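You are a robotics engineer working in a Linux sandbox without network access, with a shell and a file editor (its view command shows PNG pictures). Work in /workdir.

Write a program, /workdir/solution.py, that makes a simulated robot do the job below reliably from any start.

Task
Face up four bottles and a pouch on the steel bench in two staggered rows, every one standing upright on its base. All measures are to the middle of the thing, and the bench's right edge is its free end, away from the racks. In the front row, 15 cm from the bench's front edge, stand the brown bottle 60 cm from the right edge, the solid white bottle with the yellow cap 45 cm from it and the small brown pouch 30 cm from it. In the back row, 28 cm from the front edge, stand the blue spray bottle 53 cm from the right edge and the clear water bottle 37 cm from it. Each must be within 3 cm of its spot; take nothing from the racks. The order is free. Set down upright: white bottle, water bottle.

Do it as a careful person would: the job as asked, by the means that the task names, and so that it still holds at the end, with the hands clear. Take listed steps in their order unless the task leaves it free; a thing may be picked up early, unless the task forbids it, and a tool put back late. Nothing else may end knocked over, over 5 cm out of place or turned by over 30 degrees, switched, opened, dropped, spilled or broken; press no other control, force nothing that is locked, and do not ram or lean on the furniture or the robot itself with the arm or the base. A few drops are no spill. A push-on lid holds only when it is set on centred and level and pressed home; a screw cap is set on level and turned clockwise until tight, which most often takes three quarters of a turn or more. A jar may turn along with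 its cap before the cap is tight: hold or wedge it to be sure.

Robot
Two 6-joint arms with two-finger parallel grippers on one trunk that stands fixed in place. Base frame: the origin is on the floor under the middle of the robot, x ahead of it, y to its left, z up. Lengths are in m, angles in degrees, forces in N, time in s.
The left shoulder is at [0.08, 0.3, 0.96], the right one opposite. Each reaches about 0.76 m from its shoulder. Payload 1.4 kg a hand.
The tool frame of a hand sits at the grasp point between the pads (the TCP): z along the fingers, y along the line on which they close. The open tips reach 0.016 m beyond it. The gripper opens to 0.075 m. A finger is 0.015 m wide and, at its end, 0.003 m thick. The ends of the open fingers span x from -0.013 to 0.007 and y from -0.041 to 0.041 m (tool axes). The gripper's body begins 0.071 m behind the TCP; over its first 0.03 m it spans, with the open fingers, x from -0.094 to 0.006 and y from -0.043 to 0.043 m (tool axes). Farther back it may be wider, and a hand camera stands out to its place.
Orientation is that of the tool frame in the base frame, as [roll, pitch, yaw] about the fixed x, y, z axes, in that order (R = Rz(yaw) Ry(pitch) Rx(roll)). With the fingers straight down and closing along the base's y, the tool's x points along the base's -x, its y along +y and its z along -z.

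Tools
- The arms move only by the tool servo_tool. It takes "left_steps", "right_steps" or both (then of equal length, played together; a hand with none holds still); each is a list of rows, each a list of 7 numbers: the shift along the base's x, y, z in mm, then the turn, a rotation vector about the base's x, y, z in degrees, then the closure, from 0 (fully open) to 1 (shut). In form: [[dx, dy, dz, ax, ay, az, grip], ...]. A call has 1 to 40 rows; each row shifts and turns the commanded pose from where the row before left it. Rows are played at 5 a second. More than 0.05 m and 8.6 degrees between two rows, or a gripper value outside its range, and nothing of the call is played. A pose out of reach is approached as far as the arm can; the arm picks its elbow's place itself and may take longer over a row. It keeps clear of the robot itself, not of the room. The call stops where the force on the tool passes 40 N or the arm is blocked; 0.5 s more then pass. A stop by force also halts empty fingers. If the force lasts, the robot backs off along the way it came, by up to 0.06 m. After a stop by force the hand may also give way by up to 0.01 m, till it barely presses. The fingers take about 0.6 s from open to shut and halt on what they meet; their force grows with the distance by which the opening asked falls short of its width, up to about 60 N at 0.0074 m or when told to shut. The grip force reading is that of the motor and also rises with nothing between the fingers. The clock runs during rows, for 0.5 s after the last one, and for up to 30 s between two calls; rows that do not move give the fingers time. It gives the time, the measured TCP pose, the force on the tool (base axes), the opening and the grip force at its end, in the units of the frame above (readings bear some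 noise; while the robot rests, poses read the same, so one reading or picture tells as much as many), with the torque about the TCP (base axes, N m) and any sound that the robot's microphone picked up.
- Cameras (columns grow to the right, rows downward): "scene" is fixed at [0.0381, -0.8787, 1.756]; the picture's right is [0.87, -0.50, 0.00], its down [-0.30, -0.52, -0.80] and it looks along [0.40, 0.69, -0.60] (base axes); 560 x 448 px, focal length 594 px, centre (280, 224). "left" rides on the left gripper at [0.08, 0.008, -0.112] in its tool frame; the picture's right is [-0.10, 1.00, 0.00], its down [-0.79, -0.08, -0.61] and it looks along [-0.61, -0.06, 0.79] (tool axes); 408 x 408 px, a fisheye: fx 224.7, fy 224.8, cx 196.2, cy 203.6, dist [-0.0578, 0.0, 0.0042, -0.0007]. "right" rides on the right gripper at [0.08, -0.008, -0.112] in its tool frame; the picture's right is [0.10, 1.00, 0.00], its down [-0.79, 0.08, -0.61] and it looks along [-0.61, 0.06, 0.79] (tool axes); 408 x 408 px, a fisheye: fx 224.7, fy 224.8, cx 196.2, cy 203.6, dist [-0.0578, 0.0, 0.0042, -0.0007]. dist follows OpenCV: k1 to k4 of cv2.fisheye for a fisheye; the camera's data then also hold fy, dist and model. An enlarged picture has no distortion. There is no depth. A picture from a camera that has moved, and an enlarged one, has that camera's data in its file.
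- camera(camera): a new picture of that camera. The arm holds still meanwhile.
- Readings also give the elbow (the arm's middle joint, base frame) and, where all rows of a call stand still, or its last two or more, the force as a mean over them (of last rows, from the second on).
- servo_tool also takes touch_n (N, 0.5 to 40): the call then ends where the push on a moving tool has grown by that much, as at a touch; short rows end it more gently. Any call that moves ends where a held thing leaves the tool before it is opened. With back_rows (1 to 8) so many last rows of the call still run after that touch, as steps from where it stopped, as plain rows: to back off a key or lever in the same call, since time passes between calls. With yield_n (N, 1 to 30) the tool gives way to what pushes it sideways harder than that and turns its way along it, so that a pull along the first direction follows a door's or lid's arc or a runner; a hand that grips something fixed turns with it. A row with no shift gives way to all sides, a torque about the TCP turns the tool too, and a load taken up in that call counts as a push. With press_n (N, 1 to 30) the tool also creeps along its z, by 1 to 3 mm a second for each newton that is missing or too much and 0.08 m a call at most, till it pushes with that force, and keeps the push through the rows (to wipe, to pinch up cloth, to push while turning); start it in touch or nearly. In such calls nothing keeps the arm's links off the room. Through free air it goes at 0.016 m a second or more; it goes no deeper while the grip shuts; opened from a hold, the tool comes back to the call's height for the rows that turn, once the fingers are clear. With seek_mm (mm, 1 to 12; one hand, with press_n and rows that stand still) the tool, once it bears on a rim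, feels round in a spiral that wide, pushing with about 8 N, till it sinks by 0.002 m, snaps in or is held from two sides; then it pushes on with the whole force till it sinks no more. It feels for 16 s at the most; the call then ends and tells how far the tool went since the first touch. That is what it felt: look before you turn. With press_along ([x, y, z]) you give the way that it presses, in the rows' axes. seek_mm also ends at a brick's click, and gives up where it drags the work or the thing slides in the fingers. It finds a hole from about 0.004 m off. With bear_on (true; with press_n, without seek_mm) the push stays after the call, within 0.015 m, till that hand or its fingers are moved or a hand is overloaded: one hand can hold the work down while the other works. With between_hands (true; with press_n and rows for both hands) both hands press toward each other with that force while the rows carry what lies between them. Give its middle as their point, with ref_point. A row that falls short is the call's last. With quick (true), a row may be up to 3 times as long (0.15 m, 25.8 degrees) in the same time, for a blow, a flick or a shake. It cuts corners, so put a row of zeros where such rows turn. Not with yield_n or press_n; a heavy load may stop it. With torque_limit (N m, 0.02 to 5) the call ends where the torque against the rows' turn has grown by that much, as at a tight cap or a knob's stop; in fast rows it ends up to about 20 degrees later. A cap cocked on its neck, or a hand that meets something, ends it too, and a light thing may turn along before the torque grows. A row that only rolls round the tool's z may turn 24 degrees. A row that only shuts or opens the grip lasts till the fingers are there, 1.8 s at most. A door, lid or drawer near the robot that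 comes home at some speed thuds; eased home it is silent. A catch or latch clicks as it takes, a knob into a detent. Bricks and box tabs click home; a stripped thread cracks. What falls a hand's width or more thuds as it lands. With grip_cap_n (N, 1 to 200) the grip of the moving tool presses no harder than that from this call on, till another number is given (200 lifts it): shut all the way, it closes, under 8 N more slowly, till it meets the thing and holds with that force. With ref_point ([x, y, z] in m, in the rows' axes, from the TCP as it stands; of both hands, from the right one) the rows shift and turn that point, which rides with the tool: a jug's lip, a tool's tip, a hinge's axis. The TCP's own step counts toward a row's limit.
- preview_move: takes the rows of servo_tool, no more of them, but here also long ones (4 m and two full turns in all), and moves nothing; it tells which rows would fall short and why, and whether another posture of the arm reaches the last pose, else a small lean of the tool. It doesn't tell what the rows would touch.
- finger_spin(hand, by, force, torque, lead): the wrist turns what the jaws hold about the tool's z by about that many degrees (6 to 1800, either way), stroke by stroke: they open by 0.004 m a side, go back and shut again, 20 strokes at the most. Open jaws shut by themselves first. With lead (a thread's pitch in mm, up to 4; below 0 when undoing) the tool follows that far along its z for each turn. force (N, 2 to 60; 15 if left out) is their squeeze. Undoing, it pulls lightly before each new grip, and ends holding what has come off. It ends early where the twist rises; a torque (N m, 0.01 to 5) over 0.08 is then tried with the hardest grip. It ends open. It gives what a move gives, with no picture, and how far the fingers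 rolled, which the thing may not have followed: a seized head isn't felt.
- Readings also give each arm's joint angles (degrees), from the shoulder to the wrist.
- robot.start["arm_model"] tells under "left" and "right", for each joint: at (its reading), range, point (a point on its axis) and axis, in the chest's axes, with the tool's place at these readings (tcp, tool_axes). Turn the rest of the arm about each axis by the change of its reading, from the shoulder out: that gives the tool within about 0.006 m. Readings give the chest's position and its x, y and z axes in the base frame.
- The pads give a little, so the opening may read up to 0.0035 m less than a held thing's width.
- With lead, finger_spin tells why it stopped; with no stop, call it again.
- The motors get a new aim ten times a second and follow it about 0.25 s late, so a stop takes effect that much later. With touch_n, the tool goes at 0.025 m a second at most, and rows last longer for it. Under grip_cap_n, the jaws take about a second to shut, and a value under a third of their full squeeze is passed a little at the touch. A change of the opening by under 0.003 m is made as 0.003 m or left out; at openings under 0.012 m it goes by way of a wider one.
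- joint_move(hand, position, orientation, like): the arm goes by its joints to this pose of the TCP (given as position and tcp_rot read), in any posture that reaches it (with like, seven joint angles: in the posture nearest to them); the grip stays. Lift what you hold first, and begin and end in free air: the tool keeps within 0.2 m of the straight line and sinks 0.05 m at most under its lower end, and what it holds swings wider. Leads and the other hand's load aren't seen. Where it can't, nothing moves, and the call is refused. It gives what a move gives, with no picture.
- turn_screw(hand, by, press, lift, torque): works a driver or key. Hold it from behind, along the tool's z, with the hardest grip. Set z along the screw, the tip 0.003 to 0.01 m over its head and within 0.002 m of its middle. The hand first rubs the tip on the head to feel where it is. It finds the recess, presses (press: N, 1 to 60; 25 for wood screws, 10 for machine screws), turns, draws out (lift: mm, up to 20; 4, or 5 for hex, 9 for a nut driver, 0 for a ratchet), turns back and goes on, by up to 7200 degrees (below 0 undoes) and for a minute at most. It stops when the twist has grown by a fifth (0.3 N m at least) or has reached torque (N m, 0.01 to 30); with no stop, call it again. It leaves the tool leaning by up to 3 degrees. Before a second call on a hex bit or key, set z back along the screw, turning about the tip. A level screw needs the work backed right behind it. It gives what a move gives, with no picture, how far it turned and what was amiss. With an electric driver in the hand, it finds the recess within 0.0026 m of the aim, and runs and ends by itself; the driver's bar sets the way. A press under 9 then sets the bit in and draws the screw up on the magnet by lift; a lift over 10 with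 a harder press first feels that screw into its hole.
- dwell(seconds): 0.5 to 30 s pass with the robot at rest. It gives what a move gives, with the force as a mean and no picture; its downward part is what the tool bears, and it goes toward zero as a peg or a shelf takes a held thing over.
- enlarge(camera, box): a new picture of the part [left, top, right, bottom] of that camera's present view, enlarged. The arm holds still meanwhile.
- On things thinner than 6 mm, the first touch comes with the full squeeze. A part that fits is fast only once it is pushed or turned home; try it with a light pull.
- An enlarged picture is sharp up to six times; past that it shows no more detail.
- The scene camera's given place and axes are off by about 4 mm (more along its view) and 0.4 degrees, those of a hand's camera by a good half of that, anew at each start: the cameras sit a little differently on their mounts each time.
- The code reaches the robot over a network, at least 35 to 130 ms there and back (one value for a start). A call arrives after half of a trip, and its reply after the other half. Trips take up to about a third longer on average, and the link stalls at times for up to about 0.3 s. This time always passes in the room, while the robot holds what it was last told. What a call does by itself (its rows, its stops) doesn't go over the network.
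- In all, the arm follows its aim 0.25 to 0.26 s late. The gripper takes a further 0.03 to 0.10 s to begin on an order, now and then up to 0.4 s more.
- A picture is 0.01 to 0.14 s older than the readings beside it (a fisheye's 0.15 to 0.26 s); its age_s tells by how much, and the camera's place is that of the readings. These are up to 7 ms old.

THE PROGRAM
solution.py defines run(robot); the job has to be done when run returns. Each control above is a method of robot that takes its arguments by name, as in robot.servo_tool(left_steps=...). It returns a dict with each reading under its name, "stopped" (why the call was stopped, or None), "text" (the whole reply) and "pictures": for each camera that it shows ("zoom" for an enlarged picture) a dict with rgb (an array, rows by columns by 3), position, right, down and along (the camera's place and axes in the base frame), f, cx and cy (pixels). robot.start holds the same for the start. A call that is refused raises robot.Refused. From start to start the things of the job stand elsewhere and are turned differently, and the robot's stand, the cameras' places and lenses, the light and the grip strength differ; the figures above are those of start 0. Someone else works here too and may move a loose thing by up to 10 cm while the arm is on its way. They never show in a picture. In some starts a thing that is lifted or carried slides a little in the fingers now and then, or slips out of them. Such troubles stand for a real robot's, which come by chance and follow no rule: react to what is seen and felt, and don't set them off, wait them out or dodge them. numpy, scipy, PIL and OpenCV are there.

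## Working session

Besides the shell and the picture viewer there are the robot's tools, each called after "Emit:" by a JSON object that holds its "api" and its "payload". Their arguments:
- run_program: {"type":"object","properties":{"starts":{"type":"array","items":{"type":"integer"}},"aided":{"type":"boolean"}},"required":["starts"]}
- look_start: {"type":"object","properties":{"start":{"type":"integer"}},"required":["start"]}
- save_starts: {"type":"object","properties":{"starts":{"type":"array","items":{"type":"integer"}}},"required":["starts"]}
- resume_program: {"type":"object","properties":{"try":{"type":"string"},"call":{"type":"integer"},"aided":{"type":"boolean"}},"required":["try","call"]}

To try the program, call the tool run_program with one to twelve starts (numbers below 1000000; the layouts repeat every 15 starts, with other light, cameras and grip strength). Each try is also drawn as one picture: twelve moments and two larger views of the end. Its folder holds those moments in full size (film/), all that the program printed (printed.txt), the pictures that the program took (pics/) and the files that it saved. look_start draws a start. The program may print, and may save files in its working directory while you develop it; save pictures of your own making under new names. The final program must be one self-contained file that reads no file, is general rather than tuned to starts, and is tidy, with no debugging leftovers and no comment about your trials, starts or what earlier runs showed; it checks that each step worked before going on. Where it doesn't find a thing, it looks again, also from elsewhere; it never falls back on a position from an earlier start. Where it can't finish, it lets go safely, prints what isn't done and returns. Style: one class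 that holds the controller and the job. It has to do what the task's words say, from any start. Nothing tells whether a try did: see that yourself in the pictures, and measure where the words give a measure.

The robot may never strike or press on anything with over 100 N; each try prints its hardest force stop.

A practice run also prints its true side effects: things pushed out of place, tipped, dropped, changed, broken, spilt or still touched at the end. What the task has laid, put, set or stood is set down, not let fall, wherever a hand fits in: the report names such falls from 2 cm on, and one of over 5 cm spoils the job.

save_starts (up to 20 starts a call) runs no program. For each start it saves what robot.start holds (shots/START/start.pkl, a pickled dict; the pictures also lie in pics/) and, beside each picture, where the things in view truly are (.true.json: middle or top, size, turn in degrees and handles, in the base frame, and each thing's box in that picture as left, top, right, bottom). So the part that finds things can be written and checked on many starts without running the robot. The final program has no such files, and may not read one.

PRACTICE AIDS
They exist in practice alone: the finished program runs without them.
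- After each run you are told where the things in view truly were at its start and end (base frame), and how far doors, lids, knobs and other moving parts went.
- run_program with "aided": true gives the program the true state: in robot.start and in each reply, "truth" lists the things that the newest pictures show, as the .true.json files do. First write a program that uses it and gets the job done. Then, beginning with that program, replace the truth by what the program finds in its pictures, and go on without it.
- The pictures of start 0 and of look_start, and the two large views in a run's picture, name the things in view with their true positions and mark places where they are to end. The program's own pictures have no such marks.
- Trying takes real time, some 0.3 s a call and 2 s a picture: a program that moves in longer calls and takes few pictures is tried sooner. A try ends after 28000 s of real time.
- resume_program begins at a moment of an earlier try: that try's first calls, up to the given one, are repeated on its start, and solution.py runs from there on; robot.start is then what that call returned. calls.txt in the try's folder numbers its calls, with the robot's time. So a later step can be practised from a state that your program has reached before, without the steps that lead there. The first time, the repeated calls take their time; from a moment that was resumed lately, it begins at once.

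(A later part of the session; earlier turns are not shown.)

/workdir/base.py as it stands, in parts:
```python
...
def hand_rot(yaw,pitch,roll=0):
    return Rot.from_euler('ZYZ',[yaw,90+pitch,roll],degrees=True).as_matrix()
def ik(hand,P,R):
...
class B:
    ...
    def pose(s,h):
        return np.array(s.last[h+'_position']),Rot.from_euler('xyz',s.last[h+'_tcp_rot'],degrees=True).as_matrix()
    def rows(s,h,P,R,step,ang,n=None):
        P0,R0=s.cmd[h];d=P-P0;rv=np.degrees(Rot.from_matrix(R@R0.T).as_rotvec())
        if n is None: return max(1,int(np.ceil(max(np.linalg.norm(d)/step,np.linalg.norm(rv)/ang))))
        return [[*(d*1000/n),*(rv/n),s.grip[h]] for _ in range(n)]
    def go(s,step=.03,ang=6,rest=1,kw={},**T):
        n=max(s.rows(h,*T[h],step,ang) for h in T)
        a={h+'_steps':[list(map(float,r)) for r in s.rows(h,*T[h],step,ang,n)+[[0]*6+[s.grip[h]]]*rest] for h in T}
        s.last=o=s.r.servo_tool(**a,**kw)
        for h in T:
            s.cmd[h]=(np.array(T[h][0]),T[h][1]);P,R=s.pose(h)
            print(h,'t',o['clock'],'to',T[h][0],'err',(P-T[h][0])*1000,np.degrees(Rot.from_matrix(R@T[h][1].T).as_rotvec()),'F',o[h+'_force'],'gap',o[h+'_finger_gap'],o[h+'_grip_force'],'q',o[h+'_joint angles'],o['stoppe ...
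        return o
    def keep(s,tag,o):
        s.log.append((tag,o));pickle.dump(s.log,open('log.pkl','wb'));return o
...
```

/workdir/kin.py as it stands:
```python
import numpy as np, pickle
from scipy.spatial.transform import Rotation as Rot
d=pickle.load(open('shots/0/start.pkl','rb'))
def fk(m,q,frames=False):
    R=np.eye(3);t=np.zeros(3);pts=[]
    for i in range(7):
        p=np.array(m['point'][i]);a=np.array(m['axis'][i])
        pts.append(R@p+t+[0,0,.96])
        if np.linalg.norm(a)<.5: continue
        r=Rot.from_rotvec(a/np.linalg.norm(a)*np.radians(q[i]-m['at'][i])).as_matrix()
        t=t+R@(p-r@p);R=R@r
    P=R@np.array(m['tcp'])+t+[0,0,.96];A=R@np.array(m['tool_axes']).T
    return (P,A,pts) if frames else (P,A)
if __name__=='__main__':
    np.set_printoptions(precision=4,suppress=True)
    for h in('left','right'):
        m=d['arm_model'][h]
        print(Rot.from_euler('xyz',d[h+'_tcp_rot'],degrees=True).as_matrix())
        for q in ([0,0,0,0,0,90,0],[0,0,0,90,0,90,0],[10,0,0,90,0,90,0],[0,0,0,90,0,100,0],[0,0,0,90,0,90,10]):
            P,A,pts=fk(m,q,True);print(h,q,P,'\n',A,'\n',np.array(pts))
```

View /workdir/start0/pics/000_scene.png

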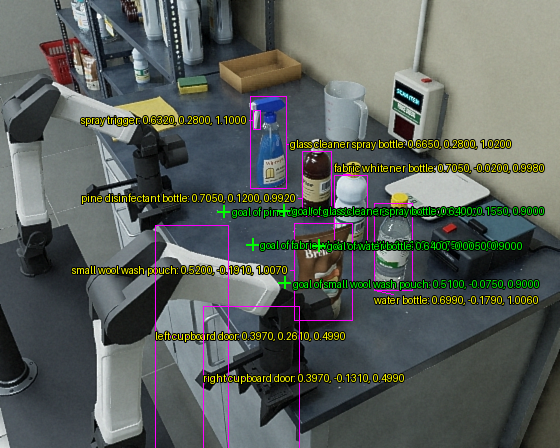

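```bash
cd /workdir && cat runs/007_start3/printed.txt && ls runs/007_start3/pics && python3 -c "
import pickle
d=pickle.load(open('shots/0/start.pkl','rb'))
print(d.keys()); print(d['text'][:3000])
"
```

```text
left t 1.3 to [0.27 0.3  1.  ] err [-1.7  0.4 -3.2] [0.1984 0.5003 0.2166] F [-3.1, -1.1, -3.7] gap 0.075 0.0 q [0.0, -8.3, 0.0, 107.9, 76.0, 90.2, 0.2] None []
right t 1.3 to [ 0.27 -0.3   1.  ] err [ 0.   0.3 -2.8] [-0.1011  0.7998  0.192 ] F [-0.8, 0.6, -1.9] gap 0.075 0.0 q [0.2, -7.7, 0.0, 107.2, 76.2, 90.1, -0.1] None []
left t 3.5 to [0.25 0.3  1.1 ] err [-1.9 -0.4  1.1] [ 0.0001  0.1    -0.1   ] F [-0.2, -2.5, -0.1] gap 0.075 0.0 q [0.0, -53.2, 0.0, 120.2, 56.1, 89.9, -0.1] None []
right t 3.5 to [ 0.25 -0.3   1.1 ] err [-1.9 -0.2  0.1] [0.1645 0.5    0.2509] F [-0.1, -0.8, 1.4] gap 0.075 0.1 q [-0.7, -52.8, 0.0, 120.0, 56.3, 89.1, -0.4] None []
pic scene 0.8 real 4
pic left 2.8 real 7
pic right 1.3 real 8
left t 5.4 to [0.4   0.192 1.125] err [-2.7  1.8 -3.8] [-0.2465  0.6989 -0.1563] F [-1.7, 2.9, -2.3] gap 0.075 0.1 q [28.1, -24.9, 0.0, 117.0, 21.1, 116.0, 10.9] None []
right t 5.4 to [ 0.33  -0.272  1.1  ] err [-3.5 -1.1 -3.7] [-0.4071  0.5982 -0.0713] F [-2.3, -1.4, -3.9] gap 0.075 0.1 q [10.0, -35.4, 0.0, 116.5, 45.0, 98.3, 5.6] None []
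left t 7.0 to [0.563 0.192 1.125] err [-4.   1.6 -0.8] [-0.2797  0.3976  0.2492] F [-4.7, 1.2, -2.9] gap 0.075 0.0 q [16.6, 7.5, 0.0, 89.8, 13.9, 105.7, 6.3] None []
right t 7.0 to [ 0.425 -0.272  1.1  ] err [-4.1  0.4 -3. ] [-0.1142  0.4003 -0.4634] F [-2.5, 0.6, -1.6] gap 0.075 0.0 q [6.7, -16.0, 0.0, 106.4, 35.3, 95.9, 4.1] None []
pic left 1.1 real 12
pic right 1.1 real 13
left t 9.2 to [0.5    0.0407 1.12  ] err [-0.5     0.1945  1.9   ] [-0.255   0.2717 -0.1667] F [2.5, -2.2, 2.5] gap 0.075 0.1 q [36.8, 4.4, 0.0, 100.8, -2.1, 111.1, 5.1] None []
right t 9.2 to [ 0.36   -0.4066  1.16  ] err [-1.      2.3575 -2.8   ] [-0.2315  0.3277 -0.505 ] F [-0.6, 4.7, -3.9] gap 0.075 0.1 q [-46.2, 0.8, 0.0, 79.7, 87.0, 18.8, -76.8] None []
left t 11.4 to [0.6184 0.0381 1.085 ] err [-2.6852  1.1827  0.7   ] [-0.1409  0.0366  0.2153] F [-9.4, 3.7, -2.9] gap 0.075 0.1 q [28.5, 26.9, 0.0, 80.5, -5.0, 103.4, 3.1] None []
right t 11.4 to [ 0.6284 -0.323   1.115 ] err [-1.7769 -1.8049  4.7   ] [-0.131  -0.9119  0.2088] F [-8.4, 2.6, -4.6] gap 0.075 0.0 q [-14.5, 32.1, 0.0, 57.1, 29.1, 39.0, -23.5] None []
pic left 1.3 real 18
pic right 1.3 real 19
left t 12.8 to [0.657  0.0278 1.085 ] err [-12.2222   3.0354   4.    ] [-0.4382 -0.4051  0.1335] F [-11.1, 4.9, -4.0] gap 0.075 0.0 q [27.7, 34.1, 0.0, 69.3, -1.6, 102.6, 2.9] None []
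right t 12.8 to [ 0.5671 -0.3744  1.25  ] err [ 20.5067  20.3181 -50.    ] [ 0.0344 -0.2322 -0.3806] F [-3.1, 1.3, -0.6] gap 0.075 0.0 q [-19.4, 42.7, 0.0, 16.3, 62.9, 35.3, -27.0] None []
pic left 1.2 real 21
left t 14.7 to [0.4928 0.0718 1.15  ] err [-5.9148 -0.2638  1.    ] [-0.3861 -0.3117 -0.2354] F [5.0, -3.5, 3.5] gap 0.075 0.0 q [32.9, 5.7, 0.0, 82.1, 27.8, 105.8, 7.8] None []
right t 14.7 to [ 0.5377 -0.1799  1.25  ] err [ 22.8494  20.9371 -57.4   ] [-0.188   0.6789  0.1893] F [1.6, -0.2, 0.7] gap 0.075 0.0 q [13.1, 9.3, 0.0, 76.1, 20.5, 81.2, -2.4] None []
left t 17.1 to [0.25 0.3  1.1 ] err [-8.6  3.2  4.6] [ 0.0539 -0.8     0.0842] F [0.2, 1.9, 2.7] gap 0.075 0.2 q [-2.9, -54.7, 0.0, 119.9, 57.1, 87.6, -1.5] None []
right t 17.1 to [ 0.6211 -0.1462  1.095 ] err [ 19.6029  17.4225 -47.9   ] [-0.3282 -0.0304  0.1276] F [-2.9, -1.6, 0.0] gap 0.075 0.0 q [14.5, 25.5, 0.0, 93.3, -18.7, 82.6, -1.6] None []
pic right 1.5 real 26
pic scene 0.8 real 27
000_left.json
000_left.png
000_right.json
000_right.png
000_scene.json
000_scene.png
003_scene.json
003_scene.png
004_left.json
004_left.png
005_right.json
005_right.png
008_left.json
008_left.png
009_right.json
009_right.png
013_left.json
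013_left.png
014_right.json
014_right.png
016_left.json
016_left.png
020_right.json
020_right.png
021_scene.json
021_scene.png
dict_keys(['stopped', 'text', 'clock', 'left_position', 'left_tcp_rot', 'left_force', 'left_torque', 'left_finger_gap', 'left_grip_force', 'left_joint angles', 'left_elbow', 'right_position', 'right_tcp_rot', 'right_force', 'right_torque', 'right_finger_gap', 'right_grip_force', 'right_joint angles', 'right_elbow', 'chest position', 'chest axes', 'pictures', 'arm_model'])
clock: 0.0
left_position: [0.3072, 0.3008, 0.8854]
left_tcp_rot: [179.7, 0.4, 179.7]
left_force: [0.0, -0.1, -0.4]
left_torque: [0.01, -0.01, -0.01]
left_finger_gap: 0.075
left_grip_force: 0.0
left_joint angles: [0.0, 7.8, 0.0, 118.2, 53.6, 90.3, -0.2]
left_elbow: [0.1161, 0.3, 1.222]
right_position: [0.3081, -0.2978, 0.8847]
right_tcp_rot: [179.7, 0.6, -179.4]
right_force: [-0.2, 0.3, -0.6]
right_torque: [-0.01, -0.01, 0.03]
right_finger_gap: 0.075
right_grip_force: 0.2
right_joint angles: [0.3, 7.9, 0.0, 118.3, 53.2, 89.7, -0.3]
right_elbow: [0.1161, -0.2999, 1.2209]
chest position: [0.0, 0.0001, 0.96]
chest axes: [[1.0, 0.0, 0.0], [0.0, 1.0, 0.0], [0.0, 0.0, 1.0]]
```

```bash
cd /workdir && for s in 1 2 3 4 6 7 8 9 10 11 12 13; do echo "== $s"; grep -A2 -B3 "pic right" runs/007_start$s/printed.txt | grep -E "^(left|right)" | sed -n '7,10p' | cut -c1-110; done; python3 -c "
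import pickle
L=pickle.load(open('runs/007_start3/log.pkl','rb'))
for t,o in L:
    if t=='brown near': print(o['read']['text'])
"; cat runs/007_start3/calls.txt | head -30
```

```text
== 1
right t 7.8 to [ 0.36   -0.4526  1.16  ] err [ 2.9    13.4575 -8.1   ] [-0.8798  1.969  -4.1814] F [-1.0, 4.2,
right t 9.7 to [ 0.5834 -0.369   1.115 ] err [-1.4769 15.0951 -0.4   ] [-0.4815  1.1447 -3.652 ] F [-5.8, 2.7,
left t 11.2 to [ 0.61   -0.0222  1.085 ] err [-2.4222  0.8354  3.4   ] [-0.572  -0.2713  0.0507] F [-6.5, 4.1,
right t 11.2 to [ 0.5221 -0.4204  1.25  ] err [ 14.8067  22.2181 -35.6   ] [-0.4531  2.0293 -4.44  ] F [-3.4, 
== 2
right t 8.6 to [ 0.36   -0.3066  1.16  ] err [-0.7    -0.9425 -2.4   ] [-0.1489  0.5252 -0.3352] F [-1.8, 4.8,
left t 10.8 to [0.6374 0.1551 1.085 ] err [-4.4852 -0.7173 -0.7   ] [0.0357 0.3008 0.3045] F [-9.4, 0.9, -2.7]
right t 10.8 to [ 0.6264 -0.223   1.115 ] err [-4.4769 -2.4049  0.3   ] [-0.1029 -0.352   0.3484] F [-7.0, 0.0
left t 12.4 to [0.676  0.1448 1.085 ] err [-1.4222 -0.3646  4.1   ] [-0.192  -0.5699  0.3041] F [-8.1, 1.9, -2
== 3
right t 9.2 to [ 0.36   -0.4066  1.16  ] err [-1.      2.3575 -2.8   ] [-0.2315  0.3277 -0.505 ] F [-0.6, 4.7,
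left t 11.4 to [0.6184 0.0381 1.085 ] err [-2.6852  1.1827  0.7   ] [-0.1409  0.0366  0.2153] F [-9.4, 3.7, -2
right t 11.4 to [ 0.6284 -0.323   1.115 ] err [-1.7769 -1.8049  4.7   ] [-0.131  -0.9119  0.2088] F [-8.4, 2.6
left t 12.8 to [0.657  0.0278 1.085 ] err [-12.2222   3.0354   4.    ] [-0.4382 -0.4051  0.1335] F [-11.1, 4.9
== 4
right t 9.3 to [ 0.36   -0.4216  1.16  ] err [ 0.6     4.6575 -5.4   ] [-0.4625  1.0383 -1.9467] F [-0.5, 7.4,
left t 11.5 to [0.6374 0.0381 1.085 ] err [-2.1852 -0.7173  6.2   ] [-0.5767 -0.4757  0.1457] F [-5.7, 1.5, -1
right t 11.5 to [ 0.6264 -0.338   1.115 ] err [4.9231 3.6951 0.7   ] [-0.4252 -0.3586 -1.4119] F [-6.4, 2.0, -
left t 12.9 to [0.676  0.0278 1.085 ] err [-13.2222   0.7354   5.8   ] [-0.7141 -0.5472  0.0576] F [-7.0, 3.2,
== 6
right t 7.8 to [ 0.36   -0.3486  1.16  ] err [ 0.1    -0.2425 -1.6   ] [ 0.0654  0.3122 -0.5396] F [0.0, 3.5, 
left t 9.8 to [0.6004 0.0881 1.085 ] err [-3.6852  0.2827  0.4   ] [-0.1287  0.3431  0.0224] F [-5.2, 0.9, -2.
right t 9.8 to [ 0.5804 -0.265   1.115 ] err [-4.4769 -0.6049 -1.8   ] [-0.057   0.2132  0.1852] F [-5.0, 0.5,
left t 11.4 to [0.639  0.0778 1.085 ] err [-2.9222 -1.0646  4.5   ] [-0.6221 -0.6696 -0.0551] F [-6.9, 2.2, -2
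== 7
right t 7.3 to [ 0.36   -0.3556  1.16  ] err [ 1.5     0.4575 -0.3   ] [-0.0642  0.0767 -0.1   ] F [-0.8, 5.1,
left t 9.2 to [0.5874 0.0701 1.085 ] err [-2.8852  0.7827  1.    ] [0.061  0.3976 0.3045] F [-5.0, 1.4, -1.9] 
right t 9.2 to [ 0.5804 -0.272   1.115 ] err [-1.8769 -2.6049 -2.1   ] [0.0579 0.567  0.435 ] F [-5.2, 0.6, -2
left t 10.8 to [0.626  0.0598 1.085 ] err [-3.1222  0.1354  3.9   ] [-0.4416 -0.5074  0.2311] F [-6.9, 4.1, -3
== 8
right t 8.3 to [ 0.36   -0.3496  1.16  ] err [-2.4    -0.7425 -3.6   ] [-0.046   0.3505 -0.6298] F [0.2, 6.0, 
left t 10.3 to [0.5874 0.1071 1.085 ] err [-4.6852  1.1827 -1.1   ] [-0.229   0.5724  0.3387] F [-4.9, 1.3, -1
right t 10.3 to [ 0.5714 -0.266   1.115 ] err [-4.9769 -0.1049 -0.1   ] [-0.0255  0.37    0.5652] F [-5.3, 0.1
left t 12.1 to [0.626  0.0968 1.085 ] err [-2.9222 -0.4646  3.8   ] [-0.7101 -0.3447  0.2628] F [-5.7, 1.7, -2
== 9
right t 9.1 to [ 0.36   -0.4776  1.16  ] err [  4.7     20.1575 -10.7   ] [-1.4558  2.7782 -6.1787] F [0.1, 3.
left t 11.1 to [ 0.6374 -0.0279  1.085 ] err [-2.3852 -0.7173  7.5   ] [-0.6042 -0.7778  0.3404] F [-7.8, 4.0,
right t 11.1 to [ 0.6114 -0.394   1.115 ] err [ 3.5231 20.0951 -5.5   ] [-1.1611  2.0038 -6.0433] F [-7.1, 3.0
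left t 12.5 to [ 0.676  -0.0382  1.085 ] err [-12.7222   1.6354   7.2   ] [-0.6042 -0.7778  0.3404] F [-11.2, 
== 10
right t 9.4 to [ 0.36   -0.4126  1.16  ] err [ 1.4     1.5575 -2.5   ] [-0.4943  0.4997 -1.0898] F [-0.8, 5.2,
left t 11.6 to [0.6374 0.0571 1.085 ] err [-2.3852 -0.9173  4.9   ] [-0.2837 -0.4428  0.0168] F [-1.3, 0.2, -0
right t 11.6 to [ 0.6144 -0.329   1.115 ] err [-2.5769  1.6951  0.9   ] [-0.254  -0.0832 -0.5606] F [-4.8, 1.9
left t 13.1 to [0.676  0.0468 1.085 ] err [-11.7222   2.0354   5.    ] [-0.4468 -0.6084  0.0288] F [-9.9, 4.1,
== 11
right t 8.5 to [ 0.36   -0.3956  1.16  ] err [-2.3     0.0575 -2.5   ] [-0.281   0.2863 -0.095 ] F [-1.3, 4.2,
left t 10.7 to [0.6194 0.0381 1.085 ] err [-3.9852 -0.8173  0.3   ] [-0.1939  0.2563  0.0267] F [-5.3, 2.1, -1
right t 10.7 to [ 0.6264 -0.312   1.115 ] err [-1.7769 -0.2049  0.7   ] [-0.1085 -0.7574  0.2904] F [-10.1, 2.
left t 12.1 to [0.658  0.0278 1.085 ] err [-11.1222  -0.0646   4.1   ] [-0.6358 -0.4611 -0.1481] F [-4.1, 1.2,
== 12
right t 9.1 to [ 0.36   -0.4626  1.16  ] err [ 8.     16.6575 -9.    ] [-0.6633  1.7522 -4.8856] F [0.3, 5.9, 
left t 11.3 to [0.6374 0.0021 1.085 ] err [-3.9852 -2.2173  5.3   ] [-0.5158 -0.387   0.1419] F [-6.4, 3.2, -2
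right t 11.3 to [ 0.6174 -0.379   1.115 ] err [ 3.8231 16.7951 -6.7   ] [-0.3154  2.0057 -4.2555] F [-6.8, 1.9
left t 12.8 to [ 0.676  -0.0082  1.085 ] err [-12.4222   1.2354   6.5   ] [-0.5579 -0.4795  0.0436] F [-13.3, 
== 13
right t 9.1 to [ 0.36   -0.3196  1.16  ] err [-1.8     1.8575 -2.8   ] [-0.4908  0.2391  0.0352] F [-1.0, 2.4,
left t 11.1 to [0.6374 0.1241 1.085 ] err [-3.1852 -2.2173  0.6   ] [-0.1328  0.2407  0.22  ] F [-6.3, 0.2, -0
right t 11.1 to [ 0.6084 -0.236   1.115 ] err [ 0.7231 -1.2049  4.9   ] [-0.0983 -1.4264  0.1571] F [-5.3, -0.
left t 12.8 to [0.676  0.1138 1.085 ] err [-1.3222 -1.6646  4.1   ] [-0.4416 -0.5074  0.2311] F [-11.8, 1.9, -
clock: 12.8
left_position: [0.6448, 0.0308, 1.089]
left_tcp_rot: [-178.4, 78.5, 166.7]
left_force: [-11.1, 4.9, -4.0]
left_torque: [-0.1, -0.07, 0.05]
left_finger_gap: 0.075
left_grip_force: 0.0
left_joint angles: [27.7, 34.1, 0.0, 69.3, -1.6, 102.6, 2.9]
left_elbow: [0.2089, 0.2222, 1.1791]
right_position: [0.5876, -0.3541, 1.2]
right_tcp_rot: [-179.6, 72.2, -140.0]
right_force: [-3.1, 1.3, -0.6]
right_torque: [0.0, -0.05, -0.03]
right_finger_gap: 0.075
right_grip_force: 0.0
right_joint angles: [-19.4, 42.7, 0.0, 16.3, 62.9, 35.3, -27.0]
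right_elbow: [0.2479, -0.3659, 1.154]
right hand out of reach, approached as far as the arm can: row 3 (row 3: the arm can't take that pose from this posture; short by 0.02 m and 0.0 degrees)
left joints allow a turn about the tool's z of: [120.0, -110.0]
right joints allow a turn about the tool's z of: [0.0, 0.0]
chest position: [0.0001, 0.0, 0.9601]
chest axes: [[1.0, 0.0, 0.0], [0.0, 1.0, 0.0], [0.0, 0.0, 1.0]]
1 1.3 s servo_tool
2 3.5 s servo_tool
3 3.6 s camera
4 3.7 s camera
5 3.8 s camera
6 5.4 s servo_tool
7 7.0 s servo_tool
8 7.2 s camera
9 7.2 s camera
10 9.2 s servo_tool
11 11.4 s servo_tool
12 11.5 s camera
13 11.6 s camera
14 12.8 s servo_tool
15 12.9 s camera
16 14.7 s servo_tool
17 17.1 s servo_tool
18 17.2 s camera
19 17.3 s camera
```

```bash
cd /workdir && cat > k1.py <<'E'
from base import *
from kin import fk,d
import re
cur=None
for line in open('runs/006_start0/printed.txt'):
    if line.startswith('====='): print(line.strip())
    m=re.match(r'(left|right) t (\S+) to \[(.*?)\] err \[(.*?)\] \[(.*?)\] F (\[.*?\]) gap (\S+) (\S+) q (\[.*?\])',line)
    if not m: continue
    h=m[1];P=np.array(m[3].split(),float);e=np.array(m[4].split(),float);rv=np.array(m[5].split(),float);q=np.array(eval(m[9]))
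    if float(m[7])>.05: continue
    Pm,Rm=fk(d['arm_model'][h],q)
    Rc=Rot.from_rotvec(-np.radians(rv)).as_matrix()@Rm
    qc,D=ik(h,Pm-e/1000,Rc)
    if qc is None: continue
    Jz=np.array([(fk(d['arm_model'][h],q+np.eye(7)[i]*.1)[0][2]-Pm[2])/np.radians(.1) for i in range(7)])
    print(h,m[2],'ez',e[2],'dq',np.round(qc-q,1)[[0,1,3,4,5,6]],'Jz',np.round(Jz,2)[[1,3,4,5,6]],'m/K',np.round(np.radians(qc-q)[[1,3,4]]/Jz[[1,3,4]],3))
E
python3 k1.py | awk 'NR<=14 || /=====/ || /ez -2[0-9]/ || /ez -3/'; tail -30 runs/006_start0/printed.txt | cut -c1-200
```

```text
===== pine
left 15.7 ez 5.3 dq [-0.1  0.9 -0.9  0.6 -0.3 -0.5] Jz [-0.65 -0.48 -0.23  0.    0.  ] m/K [-0.025  0.031 -0.043]
left 17.6 ez -6.1 dq [-0.1  0.2 -1.2  0.6 -0.  -0.4] Jz [-0.65 -0.48 -0.23  0.    0.  ] m/K [-0.004  0.044 -0.043]
left 19.4 ez -17.2 dq [-0.1 -0.3 -1.6 -0.3  0.1 -0.4] Jz [-0.65 -0.48 -0.23  0.    0.  ] m/K [0.007 0.057 0.02 ]
left 21.1 ez -28.1 dq [-0.  -0.6 -1.7 -1.8  0.1 -0.3] Jz [-0.65 -0.47 -0.22  0.    0.  ] m/K [0.016 0.064 0.138]
left 24.2 ez -29.4 dq [ 0.4 -1.9 -0.6 -2.1  1.2 -0.3] Jz [-0.5  -0.45 -0.2   0.02 -0.  ] m/K [0.066 0.025 0.187]
left 26.8 ez -30.2 dq [-0.4 -1.5 -1.  -3.4  0.2 -0.7] Jz [-0.39 -0.45 -0.2   0.02 -0.  ] m/K [0.065 0.038 0.299]
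left 30.6 ez -30.3 dq [-0.4  0.2 -2.2 -3.5  0.1 -0.7] Jz [-0.39 -0.47 -0.21 -0.01  0.  ] m/K [-0.008  0.082  0.285]
left 32.6 ez -15.3 dq [-0.2  0.3 -0.5 -3.4  0.  -0.5] Jz [-0.39 -0.47 -0.22 -0.01  0.  ] m/K [-0.012  0.018  0.274]
left 34.2 ez -7.9 dq [-0.1  0.5 -0.1 -2.8  0.3 -0.3] Jz [-0.4  -0.47 -0.22 -0.01  0.  ] m/K [-0.021  0.002  0.218]
left 35.8 ez -2.7 dq [-0.1  0.7  0.1 -2.1  0.3 -0.2] Jz [-0.4  -0.47 -0.22 -0.01  0.  ] m/K [-0.029 -0.004  0.165]
left 37.4 ez 3.3 dq [-0.1  0.9  0.3 -1.4  0.3 -0.3] Jz [-0.4  -0.47 -0.22 -0.01  0.  ] m/K [-0.039 -0.012  0.111]
left 38.8 ez 7.9 dq [-0.1  1.1  0.4 -0.8  0.4 -0.3] Jz [-0.4  -0.47 -0.23 -0.01  0.  ] m/K [-0.049 -0.014  0.062]
left 40.2 ez 12.6 dq [-0.1  1.4  0.6 -0.4  0.5 -0.4] Jz [-0.4  -0.47 -0.23 -0.01  0.  ] m/K [-0.06 -0.02  0.03]
===== spray bottle
left 64.5 ez -27.8 dq [-0.1 -0.5 -2.2 -1.7 -0.3 -0.1] Jz [-0.58 -0.44 -0.21  0.   -0.  ] m/K [0.013 0.086 0.142]
left 67.4 ez -27.9 dq [ 0.4 -0.7 -2.1 -1.3 -0.6  0.7] Jz [-0.58 -0.44 -0.2   0.01 -0.  ] m/K [0.022 0.082 0.109]
===== whitener
right 100.9 ez -3.9 dq [-0.3  0.4 -1.4  0.6 -0.5 -0.1] Jz [-0.68 -0.48 -0.23  0.   -0.  ] m/K [-0.011  0.05  -0.049]
right 104.5 ez -25.2 dq [-0.2  0.4 -3.5 -0.3 -0.2 -0.1] Jz [-0.68 -0.46 -0.23  0.   -0.  ] m/K [-0.009  0.131  0.021]
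right 108.6 ez -27.3 dq [ 0.6 -1.5 -0.4 -2.1 -0.6  0.6] Jz [-0.56 -0.47 -0.22  0.01 -0.  ] m/K [0.048 0.016 0.168]
===== pouch
right t 119.8 to [0.51  0.075 1.092] err [ 4.4 -5.6  6.3] [ 0.8377 -1.7097 -1.3924] F [-0.2, -1.7, -1.2] gap 0.0282 59.4 q [43.0, 19.1, 0.0, 94.2, -16.9, 104.3, 1.5] None []
   TRUE whitener [0.521, 0.06, 0.999] -81.0 1
right t 121.8 to [0.51  0.075 1.092] err [ 1.  -2.8  2.3] [ 0.3319 -0.7322 -0.4947] F [-2.1, -2.3, -0.7] gap 0.075 0.0 q [43.3, 19.1, 0.0, 94.1, -15.8, 103.7, 1.7] None []
   TRUE whitener [0.522, 0.058, 0.998] -82.0 0
right t 123.4 to [0.458 0.045 1.112] err [ 2.1615  1.4    -0.3   ] [ 0.0119 -0.3416  0.1112] F [3.0, 2.6, 0.5] gap 0.075 0.1 q [45.4, 6.9, 0.0, 104.7, -13.6, 105.2, 1.9] None []
right t 125.2 to [0.4234 0.025  1.212 ] err [ 2.1025  0.     -8.3   ] [-0.75    0.3601  0.1328] F [0.6, 0.0, -3.1] gap 0.075 0.1 q [47.1, -0.4, 0.0, 90.4, 9.0, 106.9, 2.2] None []
right t 128.4 to [ 0.3 -0.3  1.2] err [-0.3 -0.7 -2.9] [ 0.0503  0.0999 -0.1134] F [-0.1, 2.1, -2.4] gap 0.075 0.0 q [-0.3, -33.7, 0.0, 93.2, 60.7, 89.8, -0.1] None []
   TRUE whitener [0.522, 0.058, 0.998] -82.0 0
===== pouch
   TRUE pouch [0.52, -0.191, 1.007] 0.0 0
right t 130.1 to [ 0.33  -0.191  1.2  ] err [-0.3 -1.8 -0.7] [ 0.0003 -0.3     0.1   ] F [-0.4, -1.8, -3.5] gap 0.075 0.0 q [34.2, -16.9, 0.0, 79.7, 67.0, 117.4, 21.0] None []
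right t 131.7 to [ 0.41  -0.191  1.155] err [-3.2 -0.7  3.7] [ 0.2256 -0.6008 -0.0711] F [-0.7, 1.5, 1.9] gap 0.075 0.0 q [24.7, -10.0, 0.0, 87.0, 50.1, 110.2, 14.8] None []
right t 133.3 to [ 0.45  -0.191  1.095] err [-2.3 -1.8  6.4] [ 0.2251 -0.601  -0.1711] F [-0.2, 1.2, 2.2] gap 0.075 0.1 q [21.2, -6.7, 0.0, 98.2, 34.7, 107.4, 12.7] None []
right t 135.5 to [ 0.52  -0.191  1.095] err [-1.6  0.4  2.2] [ 0.1127 -0.4004 -0.2358] F [-1.7, 0.5, -0.9] gap 0.075 0.0 q [17.5, 7.8, 0.0, 84.6, 33.4, 104.4, 10.4] None []
right t 138.1 to [ 0.52  -0.191  1.095] err [-0.5  0.1  0.8] [ 0.0574 -0.0002 -0.2181] F [-3.4, 0.4, -0.7] gap 0.0015 60.1 q [17.4, 8.4, 0.0, 84.0, 33.9, 104.3, 10.4] None []
Traceback (most recent call last):
  File "solution.py", line 79, in run
    job('pouch','right',1.095,0,35,[(.47,-.28)],0)
    ~~~^^^^^^^^^^^^^^^^^^^^^^^^^^^^^^^^^^^^^^^^^^^
  File "solution.py", line 63, in job
    b.grip[h]=1;b.go(**{h:(c,R)},rest=6);pic('shut',h);T(n)
                                                       ~^^^
  File "solution.py", line 51, in T
    t=[t for t in b.last['truth'] if n in t['name']][0];print('   TRUE',n,t['centre'],t['yaw'],t['tilt']);return A(t['centre'])
                                                                                      ~^^^^^^^
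KeyError: 'yaw'
```

```bash
cd /workdir && cat > e5.py <<'E'
def sagged(h,P,R,load):
    q,D=ik(h,P,R);q=np.radians(q);s=1 if h=='left' else -1
    a=-s*q[0];er=np.array([np.cos(a),np.sin(a),0]);n=np.array([-np.sin(a),np.cos(a),0]);up=np.array([0,0,1.])
    S=np.array([.06,.3*s,.96])+.02*er;E=S+.264*(np.sin(q[1])*er+np.cos(q[1])*up)
    t=q[1]+q[3]-np.arctan2(.06,.245);J5=E+np.hypot(.245,.06)*(np.sin(t)*er+np.cos(t)*up)
    d=np.zeros(3);th=0
    for p,k in((S,80),(E,80),(J5,10)):
        a=-load*((P-p)@er)/k;d+=a*np.cross(n,P-p);th+=a
    return P+d,Rot.from_rotvec(th*n).as_matrix()@R
def run(robot):
    import time
    t0=time.time()
    b=B(robot);A=np.array
    def T(n): return [t for t in b.last['truth'] if n in t['name']][0]
    def quiet(h,P,R,step=.04,ang=7,rest=1,n=None):
        n=n or b.rows(h,P,R,step,ang)
        b.last=robot.servo_tool(**{h+'_steps':[list(map(float,r)) for r in b.rows(h,P,R,step,ang,n)+[[0]*6+[b.grip[h]]]*rest]});b.cmd[h]=(P,R)
        if b.last['stopped'] or 'reach' in b.last['text']: print('STOP',b.last['stopped'],[l for l in b.last['text'].split('\n') if 'reach' in l])
    def rep(tag,h,n,P,R):
        Pm,Rm=b.pose(h);t=T(n);o=b.last
        print('%-8s t%5.1f r%4d'%(tag,o['clock'],time.time()-t0),'err',np.round((Pm-P)*1000,1),np.round(np.degrees(Rot.from_matrix(Rm@R.T).as_rotvec()),1),'Fz',o[h+'_force'][2],'gap',o[h+'_finger_gap'],'| thing',np.round((A(t['centre'])-c0)*1000-(P-G)*[1000,1000,0]),t.get('tilt'),t.get('yaw'),t.get('top_z'))
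    def pic(tag,c):
        o=robot.camera(camera=c);o['pose']={k:b.pose(k) for k in('left','right')};o['read']={k:v for k,v in b.last.items() if k not in('pictures','truth')};b.keep(tag,o)
    if b.cmd['left'][0][2]<.95: b.go(left=(A([.27,.3,1.0]),hand_rot(0,85)),right=(A([.27,-.3,1.0]),hand_rot(0,85)))
    b.go(left=(A([.25,.3,1.1]),hand_rot(0,33)),right=(A([.25,-.3,1.1]),hand_rot(0,33)))
    pic('park','scene')
    for n,h,z,yaw,pitch,loads,mv in JOBS:
        print('==',n);pic('before','scene');b.last['truth']=b.log[-1][1]['truth']
        c0=A(T(n)['centre']);G=c0.copy();G[2]=z;R=hand_rot(yaw,pitch);u=A([np.cos(np.radians(yaw)),np.sin(np.radians(yaw)),0])
        quiet(h,A([.3,G[1]-u[1]*.3,1.13]),R);quiet(h,G-.09*u,R);quiet(h,G,R,step=.02)
        Pm,Rm=b.pose(h);trim=G-Pm;quiet(h,G+trim,R);rep('at',h,n,G,R)
        b.grip[h]=1;quiet(h,G+trim,R,rest=4);rep('shut',h,n,G,R);pic('shut',h)
        U=G+[0,0,.025]
        for L in loads:
            quiet(h,*sagged(h,U,R,L),n=4,rest=2);rep('L%.1f'%L,h,n,U,R)
        pic('up',h)
        V=U+mv
        for f in(.5,1):
            quiet(h,*sagged(h,U+f*A(mv),R,L),step=.015,rest=0 if f<1 else 2)
        rep('over',h,n,V,R);pic('over',h);pic('over','scene')
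        Dn=V-[0,0,.025]
        quiet(h,*sagged(h,Dn,R,L),n=4,rest=2);rep('down',h,n,Dn,R)
        quiet(h,*sagged(h,Dn,R,L/2),n=3,rest=2);rep('half',h,n,Dn,R)
        quiet(h,Dn,R,n=3,rest=2);rep('unload',h,n,Dn,R)
        b.grip[h]=0;quiet(h,Dn,R,rest=3);rep('open',h,n,Dn,R)
        quiet(h,Dn-.09*u,R,step=.03);rep('back',h,n,Dn,R)
        quiet(h,A([.25,.3 if h=='left' else -.3,1.13]),hand_rot(0,33))
JOBS=[('pine','left',1.082,-15,10,[3,4.5,6,7.5],[-.2,.03,0]),('spray bottle','left',1.125,0,18,[3,4.5,6,7.5],[-.03,-.02,0]),
      ('pouch','right',1.095,0,35,[1.5,3,4.5,6],[-.03,.13,0]),('water','right',1.109,0,12,[3,4.5,6,7.5],[-.1,0,0])]
E
cat base.py e5.py > solution.py
```

```text
(no output)
```

Emit:
{"api": "run_program", "payload": {"starts": [6], "aided": true}}

```text
start 6: the program ran to its end; ended at 125 s after 90 calls; force stops 0; side effects: none; picture: runs/008_start6/film.png
truly, at the start (base frame, m): pine disinfectant bottle middle [0.668, 0.07, 0.992], turned -90.0 degrees; bench front strip top [0.44, 0.265, 0.9], turned -90.0 degrees; fabric whitener bottle middle [0.668, -0.07, 0.998], turned -90.0 degrees; glass cleaner spray bottle middle [0.617, 0.241, 1.02], turned 0.0 degrees; water bottle middle [0.634, -0.22, 1.006], turned 85.0 degrees; small wool wash pouch middle [0.489, -0.219, 1.007], turned 0.0 degrees; spray trigger middle [0.584, 0.241, 1.1], turned to -0.0 degrees (shut 0.0, open 20.0); cream cap middle [0.668, 0.07, 1.079], turned -90.0 degrees
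truly, at the end (base frame, m): pine disinfectant bottle middle [0.478, 0.101, 0.992], turned -90.0 degrees; bench front strip top [0.44, 0.265, 0.9], turned -90.0 degrees; fabric whitener bottle middle [0.668, -0.07, 0.998], turned -90.0 degrees; glass cleaner spray bottle middle [0.598, 0.231, 1.02], turned 1.0 degrees; stock bench top [0.828, 0.265, 0.9], turned -90.0 degrees; water bottle middle [0.538, -0.221, 1.006], turned 84.0 degrees; small wool wash pouch middle [0.449, -0.088, 1.007]; lid middle [0.538, -0.221, 1.11], turned 84.0 degrees; cream cap middle [0.478, 0.101, 1.079], turned -90.0 degrees; spray trigger middle [0.565, 0.23, 1.1], turned to -0.0 degrees (shut 0.0, open 20.0)
truly, parts that move: spray trigger turns from 0 (shut) to 20 (open) degrees: -0 at the start, -0 to -0 on the way, -0 at the end; kitchen scale tare button slides from 0 (shut) to 2 (open) mm: -0 at the start, -0 to -0 on the way, -0 at the end; printer power switch turns from 8 (shut) to -8 (open) degrees: 8 at the start, 8 to 8 on the way, 8 at the end; green print key slides from 0 (shut) to 4 (open) mm: -0 at the start, -0 to -0 on the way, -0 at the end; printer lid turns from 0 (shut) to 100 (open) degrees: -0 at the start, -0 to -0 on the way, -0 at the end
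r 342 err [ -9.5  -1.4 -23.9] [-1.   4.9  0.6] Fz -7.3 gap 0.0015 | thing [-12.   1.   1.] None None 1.119
L3.0     t 76.1 r 362 err [ -8.2   0.7 -20.1] [-0.6  4.3  1. ] Fz -6.8 gap 0.0015 | thing [-8.  0.  3.] None None 1.121
L4.5     t 77.9 r 381 err [ -2.7   1.2 -13.3] [-0.1  2.5  0.9] Fz -7.8 gap 0.0012 | thing [ 1.  3. 13.] None None 1.132
L6.0     t 79.8 r 405 err [ 1.4  2.  -7. ] [0.2 1.1 1. ] Fz -7.4 gap 0.0012 | thing [-4.  4. 22.] None None 1.138
over     t 83.5 r 437 err [0.  4.3 0.9] [ 1.6 -0.1  1.4] Fz -9.0 gap 0.0019 | thing [-2.  1. 28.] None None 1.147
down     t 85.5 r 456 err [3.7 6.4 0. ] [1.2 0.4 1.3] Fz -1.2 gap 0.0015 | thing [-4.  4.  3.] None None 1.122
half     t 87.2 r 476 err [ 0.8  3.6 -3.4] [0.6 0.9 1.2] Fz -1.6 gap 0.0019 | thing [-5.  3.  1.] None None 1.118
unload   t 88.8 r 492 err [-1.6  0.3 -6.8] [-0.4  1.6  0.8] Fz 2.4 gap 0.0015 | thing [-6.  1. -1.] None None 1.117
open     t 91.5 r 520 err [-1.5  0.5 -7. ] [-0.3  1.7  1. ] Fz -1.1 gap 0.075 | thing [-11.   3.   0.] None None 1.114
back     t 92.9 r 532 err [-87.2   2.2  -1.1] [0.3 0.4 0.8] Fz 2.2 gap 0.075 | thing [-10.   1.   0.] None None 1.114
== water
at       t101.9 r 605 err [ 0.2 -0.2  0.4] [0.1 0.  0.4] Fz -2.4 gap 0.075 | thing [0. 0. 0.] 0 85.0 None
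shut     t103.9 r 618 err [ 0.6 -0.7  0.2] [-0.   0.2  0.3] Fz -0.2 gap 0.0304 | thing [0. 0. 1.] 0 85.0 None
L3.0     t105.8 r 631 err [-1.7  0.1 -9.4] [-0.3  1.8  0.4] Fz -6.4 gap 0.0304 | thing [-5.  0. 14.] 2 85.0 None
L4.5     t107.6 r 644 err [ 1.1  0.4 -0.6] [-0.1  0.3  0.4] Fz -5.4 gap 0.0304 | thing [ 0.  0. 23.] 1 85.0 None
L6.0     t109.5 r 658 err [ 4.3  1.5 16.9] [ 0.4 -2.4  0.6] Fz -4.6 gap 0.0304 | thing [ 8.  2. 40.] 2 85.0 None
L7.5     t111.2 r 675 err [ 8.   1.6 31.2] [ 0.9 -4.9  0.6] Fz -6.5 gap 0.0304 | thing [15.  4. 55.] 4 85.0 None
over     t114.6 r 704 err [13.7  2.  24.4] [ 0.8 -4.4  0.9] Fz -1.6 gap 0.0304 | thing [20.  2. 49.] 3 85.0 None
down     t116.7 r 724 err [13.4  2.  26.2] [ 0.7 -4.5  0.6] Fz -1.8 gap 0.0304 | thing [19.  2. 26.] 3 85.0 None
half     t118.3 r 737 err [6.4 0.5 1.2] [-0.2 -0.6  0.7] Fz -2.2 gap 0.0304 | thing [5. 0. 1.] 1 84.0 None
unload   t120.0 r 749 err [ 5.3  0.5 -0.3] [-0.2 -0.4  0.6] Fz -1.7 gap 0.0304 | thing [5. 0. 1.] 0 84.0 None
open     t121.6 r 762 err [ 3.4 -0.4 -3.9] [-0.4  0.6  0.5] Fz 0.8 gap 0.0747 | thing [ 4. -1.  0.] 0 84.0 None
back     t123.0 r 770 err [-87.1  -0.2   2.4] [-0.3 -0.4  0.6] Fz 1.5 gap 0.0747 | thing [ 4. -1.  0.] 0 84.0 None
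```

```bash
cd /workdir && sed -n 5,45p runs/008_start6/printed.txt | cut -c1-150; ls runs/008_start6/pics | grep png | tr '\n' ' '
```

```text
shut     t 12.2 r  12 err [ 1.9 -0.6  5.1] [-1.4 -1.1 -0.1] Fz 1.9 gap 0.0276 | thing [ 0. -1.  1.] 1 -90.0 None
L3.0     t 14.1 r  16 err [ -2.6  -0.2 -16.5] [ 0.4  2.9 -0.3] Fz -8.0 gap 0.0276 | thing [-10.   5.   3.] 5 -91.0 None
L4.5     t 15.9 r  20 err [-0.6 -1.3 -7.6] [ 0.3  1.7 -0.1] Fz -8.2 gap 0.0276 | thing [-6.  4. 11.] 4 -91.0 None
STOP stopped in row 6 (left hand): the arm was blocked; the commanded pose is now the measured one []
L6.0     t 18.2 r  24 err [ -0.1  -0.9 -18. ] [ 1.   3.7 -0.2] Fz -1.5 gap 0.0279 | thing [-10.   5.   3.] 7 -91.0 None
L7.5     t 20.1 r  27 err [  0.4  -1.3 -17.1] [ 0.9  3.4 -0.3] Fz -4.5 gap 0.0276 | thing [-9.  5.  3.] 6 -91.0 None
over     t 24.6 r  36 err [  9.9  -5.2 -19.4] [-0.9  2.2 -0.6] Fz -1.6 gap 0.0276 | thing [5. 3. 2.] 4 -91.0 None
down     t 26.7 r  40 err [11.6 -5.9  3.6] [-2.7 -1.  -0.2] Fz 2.0 gap 0.0276 | thing [11.  0.  1.] 1 -91.0 None
half     t 28.3 r  44 err [10.9 -5.5  2. ] [-2.8 -0.9  0.1] Fz 5.3 gap 0.0276 | thing [11.  0.  1.] 1 -90.0 None
unload   t 29.9 r  47 err [11.7 -6.  -0.2] [-2.7 -0.5  0.1] Fz 7.2 gap 0.0276 | thing [11.  0.  1.] 1 -90.0 None
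open     t 31.7 r  55 err [  0.2  -0.1 -62.9] [ 3.2  9.4 -0.1] Fz 0.2 gap 0.0744 | thing [10.  1.  0.] 0 -90.0 None
back     t 33.1 r  63 err [-86.6  22.6 -65.3] [ 3.7 10.  -0.2] Fz 0.2 gap 0.0744 | thing [10.  1.  0.] 0 -90.0 None
== spray bottle
at       t 41.7 r 110 err [-0.2  0.3 -2.1] [ 0.6 10.1 -0.5] Fz -2.8 gap 0.0744 | thing [0. 0. 0.] 0 0.0 None
shut     t 43.7 r 120 err [-0.1  1.3 -2.3] [ 0.8 10.3 -0.4] Fz 0.5 gap 0.0295 | thing [0. 0. 0.] 0 0.0 None
L3.0     t 45.6 r 132 err [  3.9  -1.5 -23.3] [-0.6  3.5 -0.5] Fz 4.0 gap 0.0229 | thing [2. 0. 1.] 2 0.0 None
L4.5     t 47.4 r 140 err [  4.3  -0.9 -22.4] [-0.6  3.4 -0.4] Fz 1.9 gap 0.0229 | thing [2. 0. 1.] 2 0.0 None
L6.0     t 49.2 r 152 err [  4.1  -1.2 -21.7] [-0.5  3.2 -0.5] Fz 0.9 gap 0.0229 | thing [ 2. -1.  1.] 2 0.0 None
L7.5     t 51.0 r 161 err [  4.4  -1.8 -20.9] [-0.5  3.1 -0.6] Fz -2.8 gap 0.0229 | thing [ 2. -1.  1.] 2 0.0 None
over     t 53.6 r 181 err [ 11.3   1.4 -20.8] [-0.4  2.1 -0.3] Fz 0.6 gap 0.0229 | thing [11.  5.  1.] 2 0.0 None
down     t 55.6 r 198 err [11.1  1.2  2.8] [-0.9 -0.9 -0.2] Fz 3.0 gap 0.0229 | thing [11.  5.  1.] 2 1.0 None
half     t 57.2 r 211 err [10.9  1.   0.5] [-0.9 -0.6  0.1] Fz 4.5 gap 0.0229 | thing [11.  5.  1.] 2 1.0 None
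unload   t 58.9 r 221 err [11.3  1.2 -1.7] [-0.9 -0.2  0.2] Fz 6.8 gap 0.0229 | thing [11.  5.  1.] 2 1.0 None
open     t 60.7 r 234 err [  2.4   2.5 -46.9] [0.9 8.1 0.4] Fz 3.8 gap 0.075 | thing [15. 11.  2.] 2 1.0 None
back     t 62.1 r 241 err [-88.8   0.9 -68.9] [ 1.3 11.5 -0.2] Fz 1.6 gap 0.075 | thing [11. 10.  0.] 0 1.0 None
== pouch
at       t 70.1 r 305 err [ 0.8  0.7 -0.3] [0.1 0.7 0.5] Fz -1.8 gap 0.075 | thing [0. 0. 0.] 0 0.0 None
shut     t 72.3 r 321 err [-0.4  0.2 -2.5] [-0.1  1.4  0.4] Fz -0.2 gap 0.0015 | thing [-4.  1.  0.] None None 1.117
L1.5     t 74.3 r 342 err [ -9.5  -1.4 -23.9] [-1.   4.9  0.6] Fz -7.3 gap 0.0015 | thing [-12.   1.   1.] None None 1.119
L3.0     t 76.1 r 362 err [ -8.2   0.7 -20.1] [-0.6  4.3  1. ] Fz -6.8 gap 0.0015 | thing [-8.  0.  3.] None None 1.121
L4.5     t 77.9 r 381 err [ -2.7   1.2 -13.3] [-0.1  2.5  0.9] Fz -7.8 gap 0.0012 | thing [ 1.  3. 13.] None None 1.132
L6.0     t 79.8 r 405 err [ 1.4  2.  -7. ] [0.2 1.1 1. ] Fz -7.4 gap 0.0012 | thing [-4.  4. 22.] None None 1.138
over     t 83.5 r 437 err [0.  4.3 0.9] [ 1.6 -0.1  1.4] Fz -9.0 gap 0.0019 | thing [-2.  1. 28.] None None 1.147
down     t 85.5 r 456 err [3.7 6.4 0. ] [1.2 0.4 1.3] Fz -1.2 gap 0.0015 | thing [-4.  4.  3.] None None 1.122
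half     t 87.2 r 476 err [ 0.8  3.6 -3.4] [0.6 0.9 1.2] Fz -1.6 gap 0.0019 | thing [-5.  3.  1.] None None 1.118
unload   t 88.8 r 492 err [-1.6  0.3 -6.8] [-0.4  1.6  0.8] Fz 2.4 gap 0.0015 | thing [-6.  1. -1.] None None 1.117
open     t 91.5 r 520 err [-1.5  0.5 -7. ] [-0.3  1.7  1. ] Fz -1.1 gap 0.075 | thing [-11.   3.   0.] None None 1.114
back     t 92.9 r 532 err [-87.2   2.2  -1.1] [0.3 0.4 0.8] Fz 2.2 gap 0.075 | thing [-10.   1.   0.] None None 1.114
== water
at       t101.9 r 605 err [ 0.2 -0.2  0.4] [0.1 0.  0.4] Fz -2.4 gap 0.075 | thing [0. 0. 0.] 0 85.0 None
shut     t103.9 r 618 err [ 0.6 -0.7  0.2] [-0.   0.2  0.3] Fz -0.2 gap 0.0304 | thing [0. 0. 1.] 0 85.0 None
000_left.png 000_right.png 000_scene.png 002_scene.png 003_scene.png 010_left.png 016_left.png 020_left.png 021_scene.png 030_scene.png 037_left.png 044_left.png 047_left.png 048_scene.png 057_scene.png 064_right.png 070_right.png 074_right.png 075_scene.png 084_scene.png 091_right.png 097_right.png 101_right.png 102_scene.png 
```

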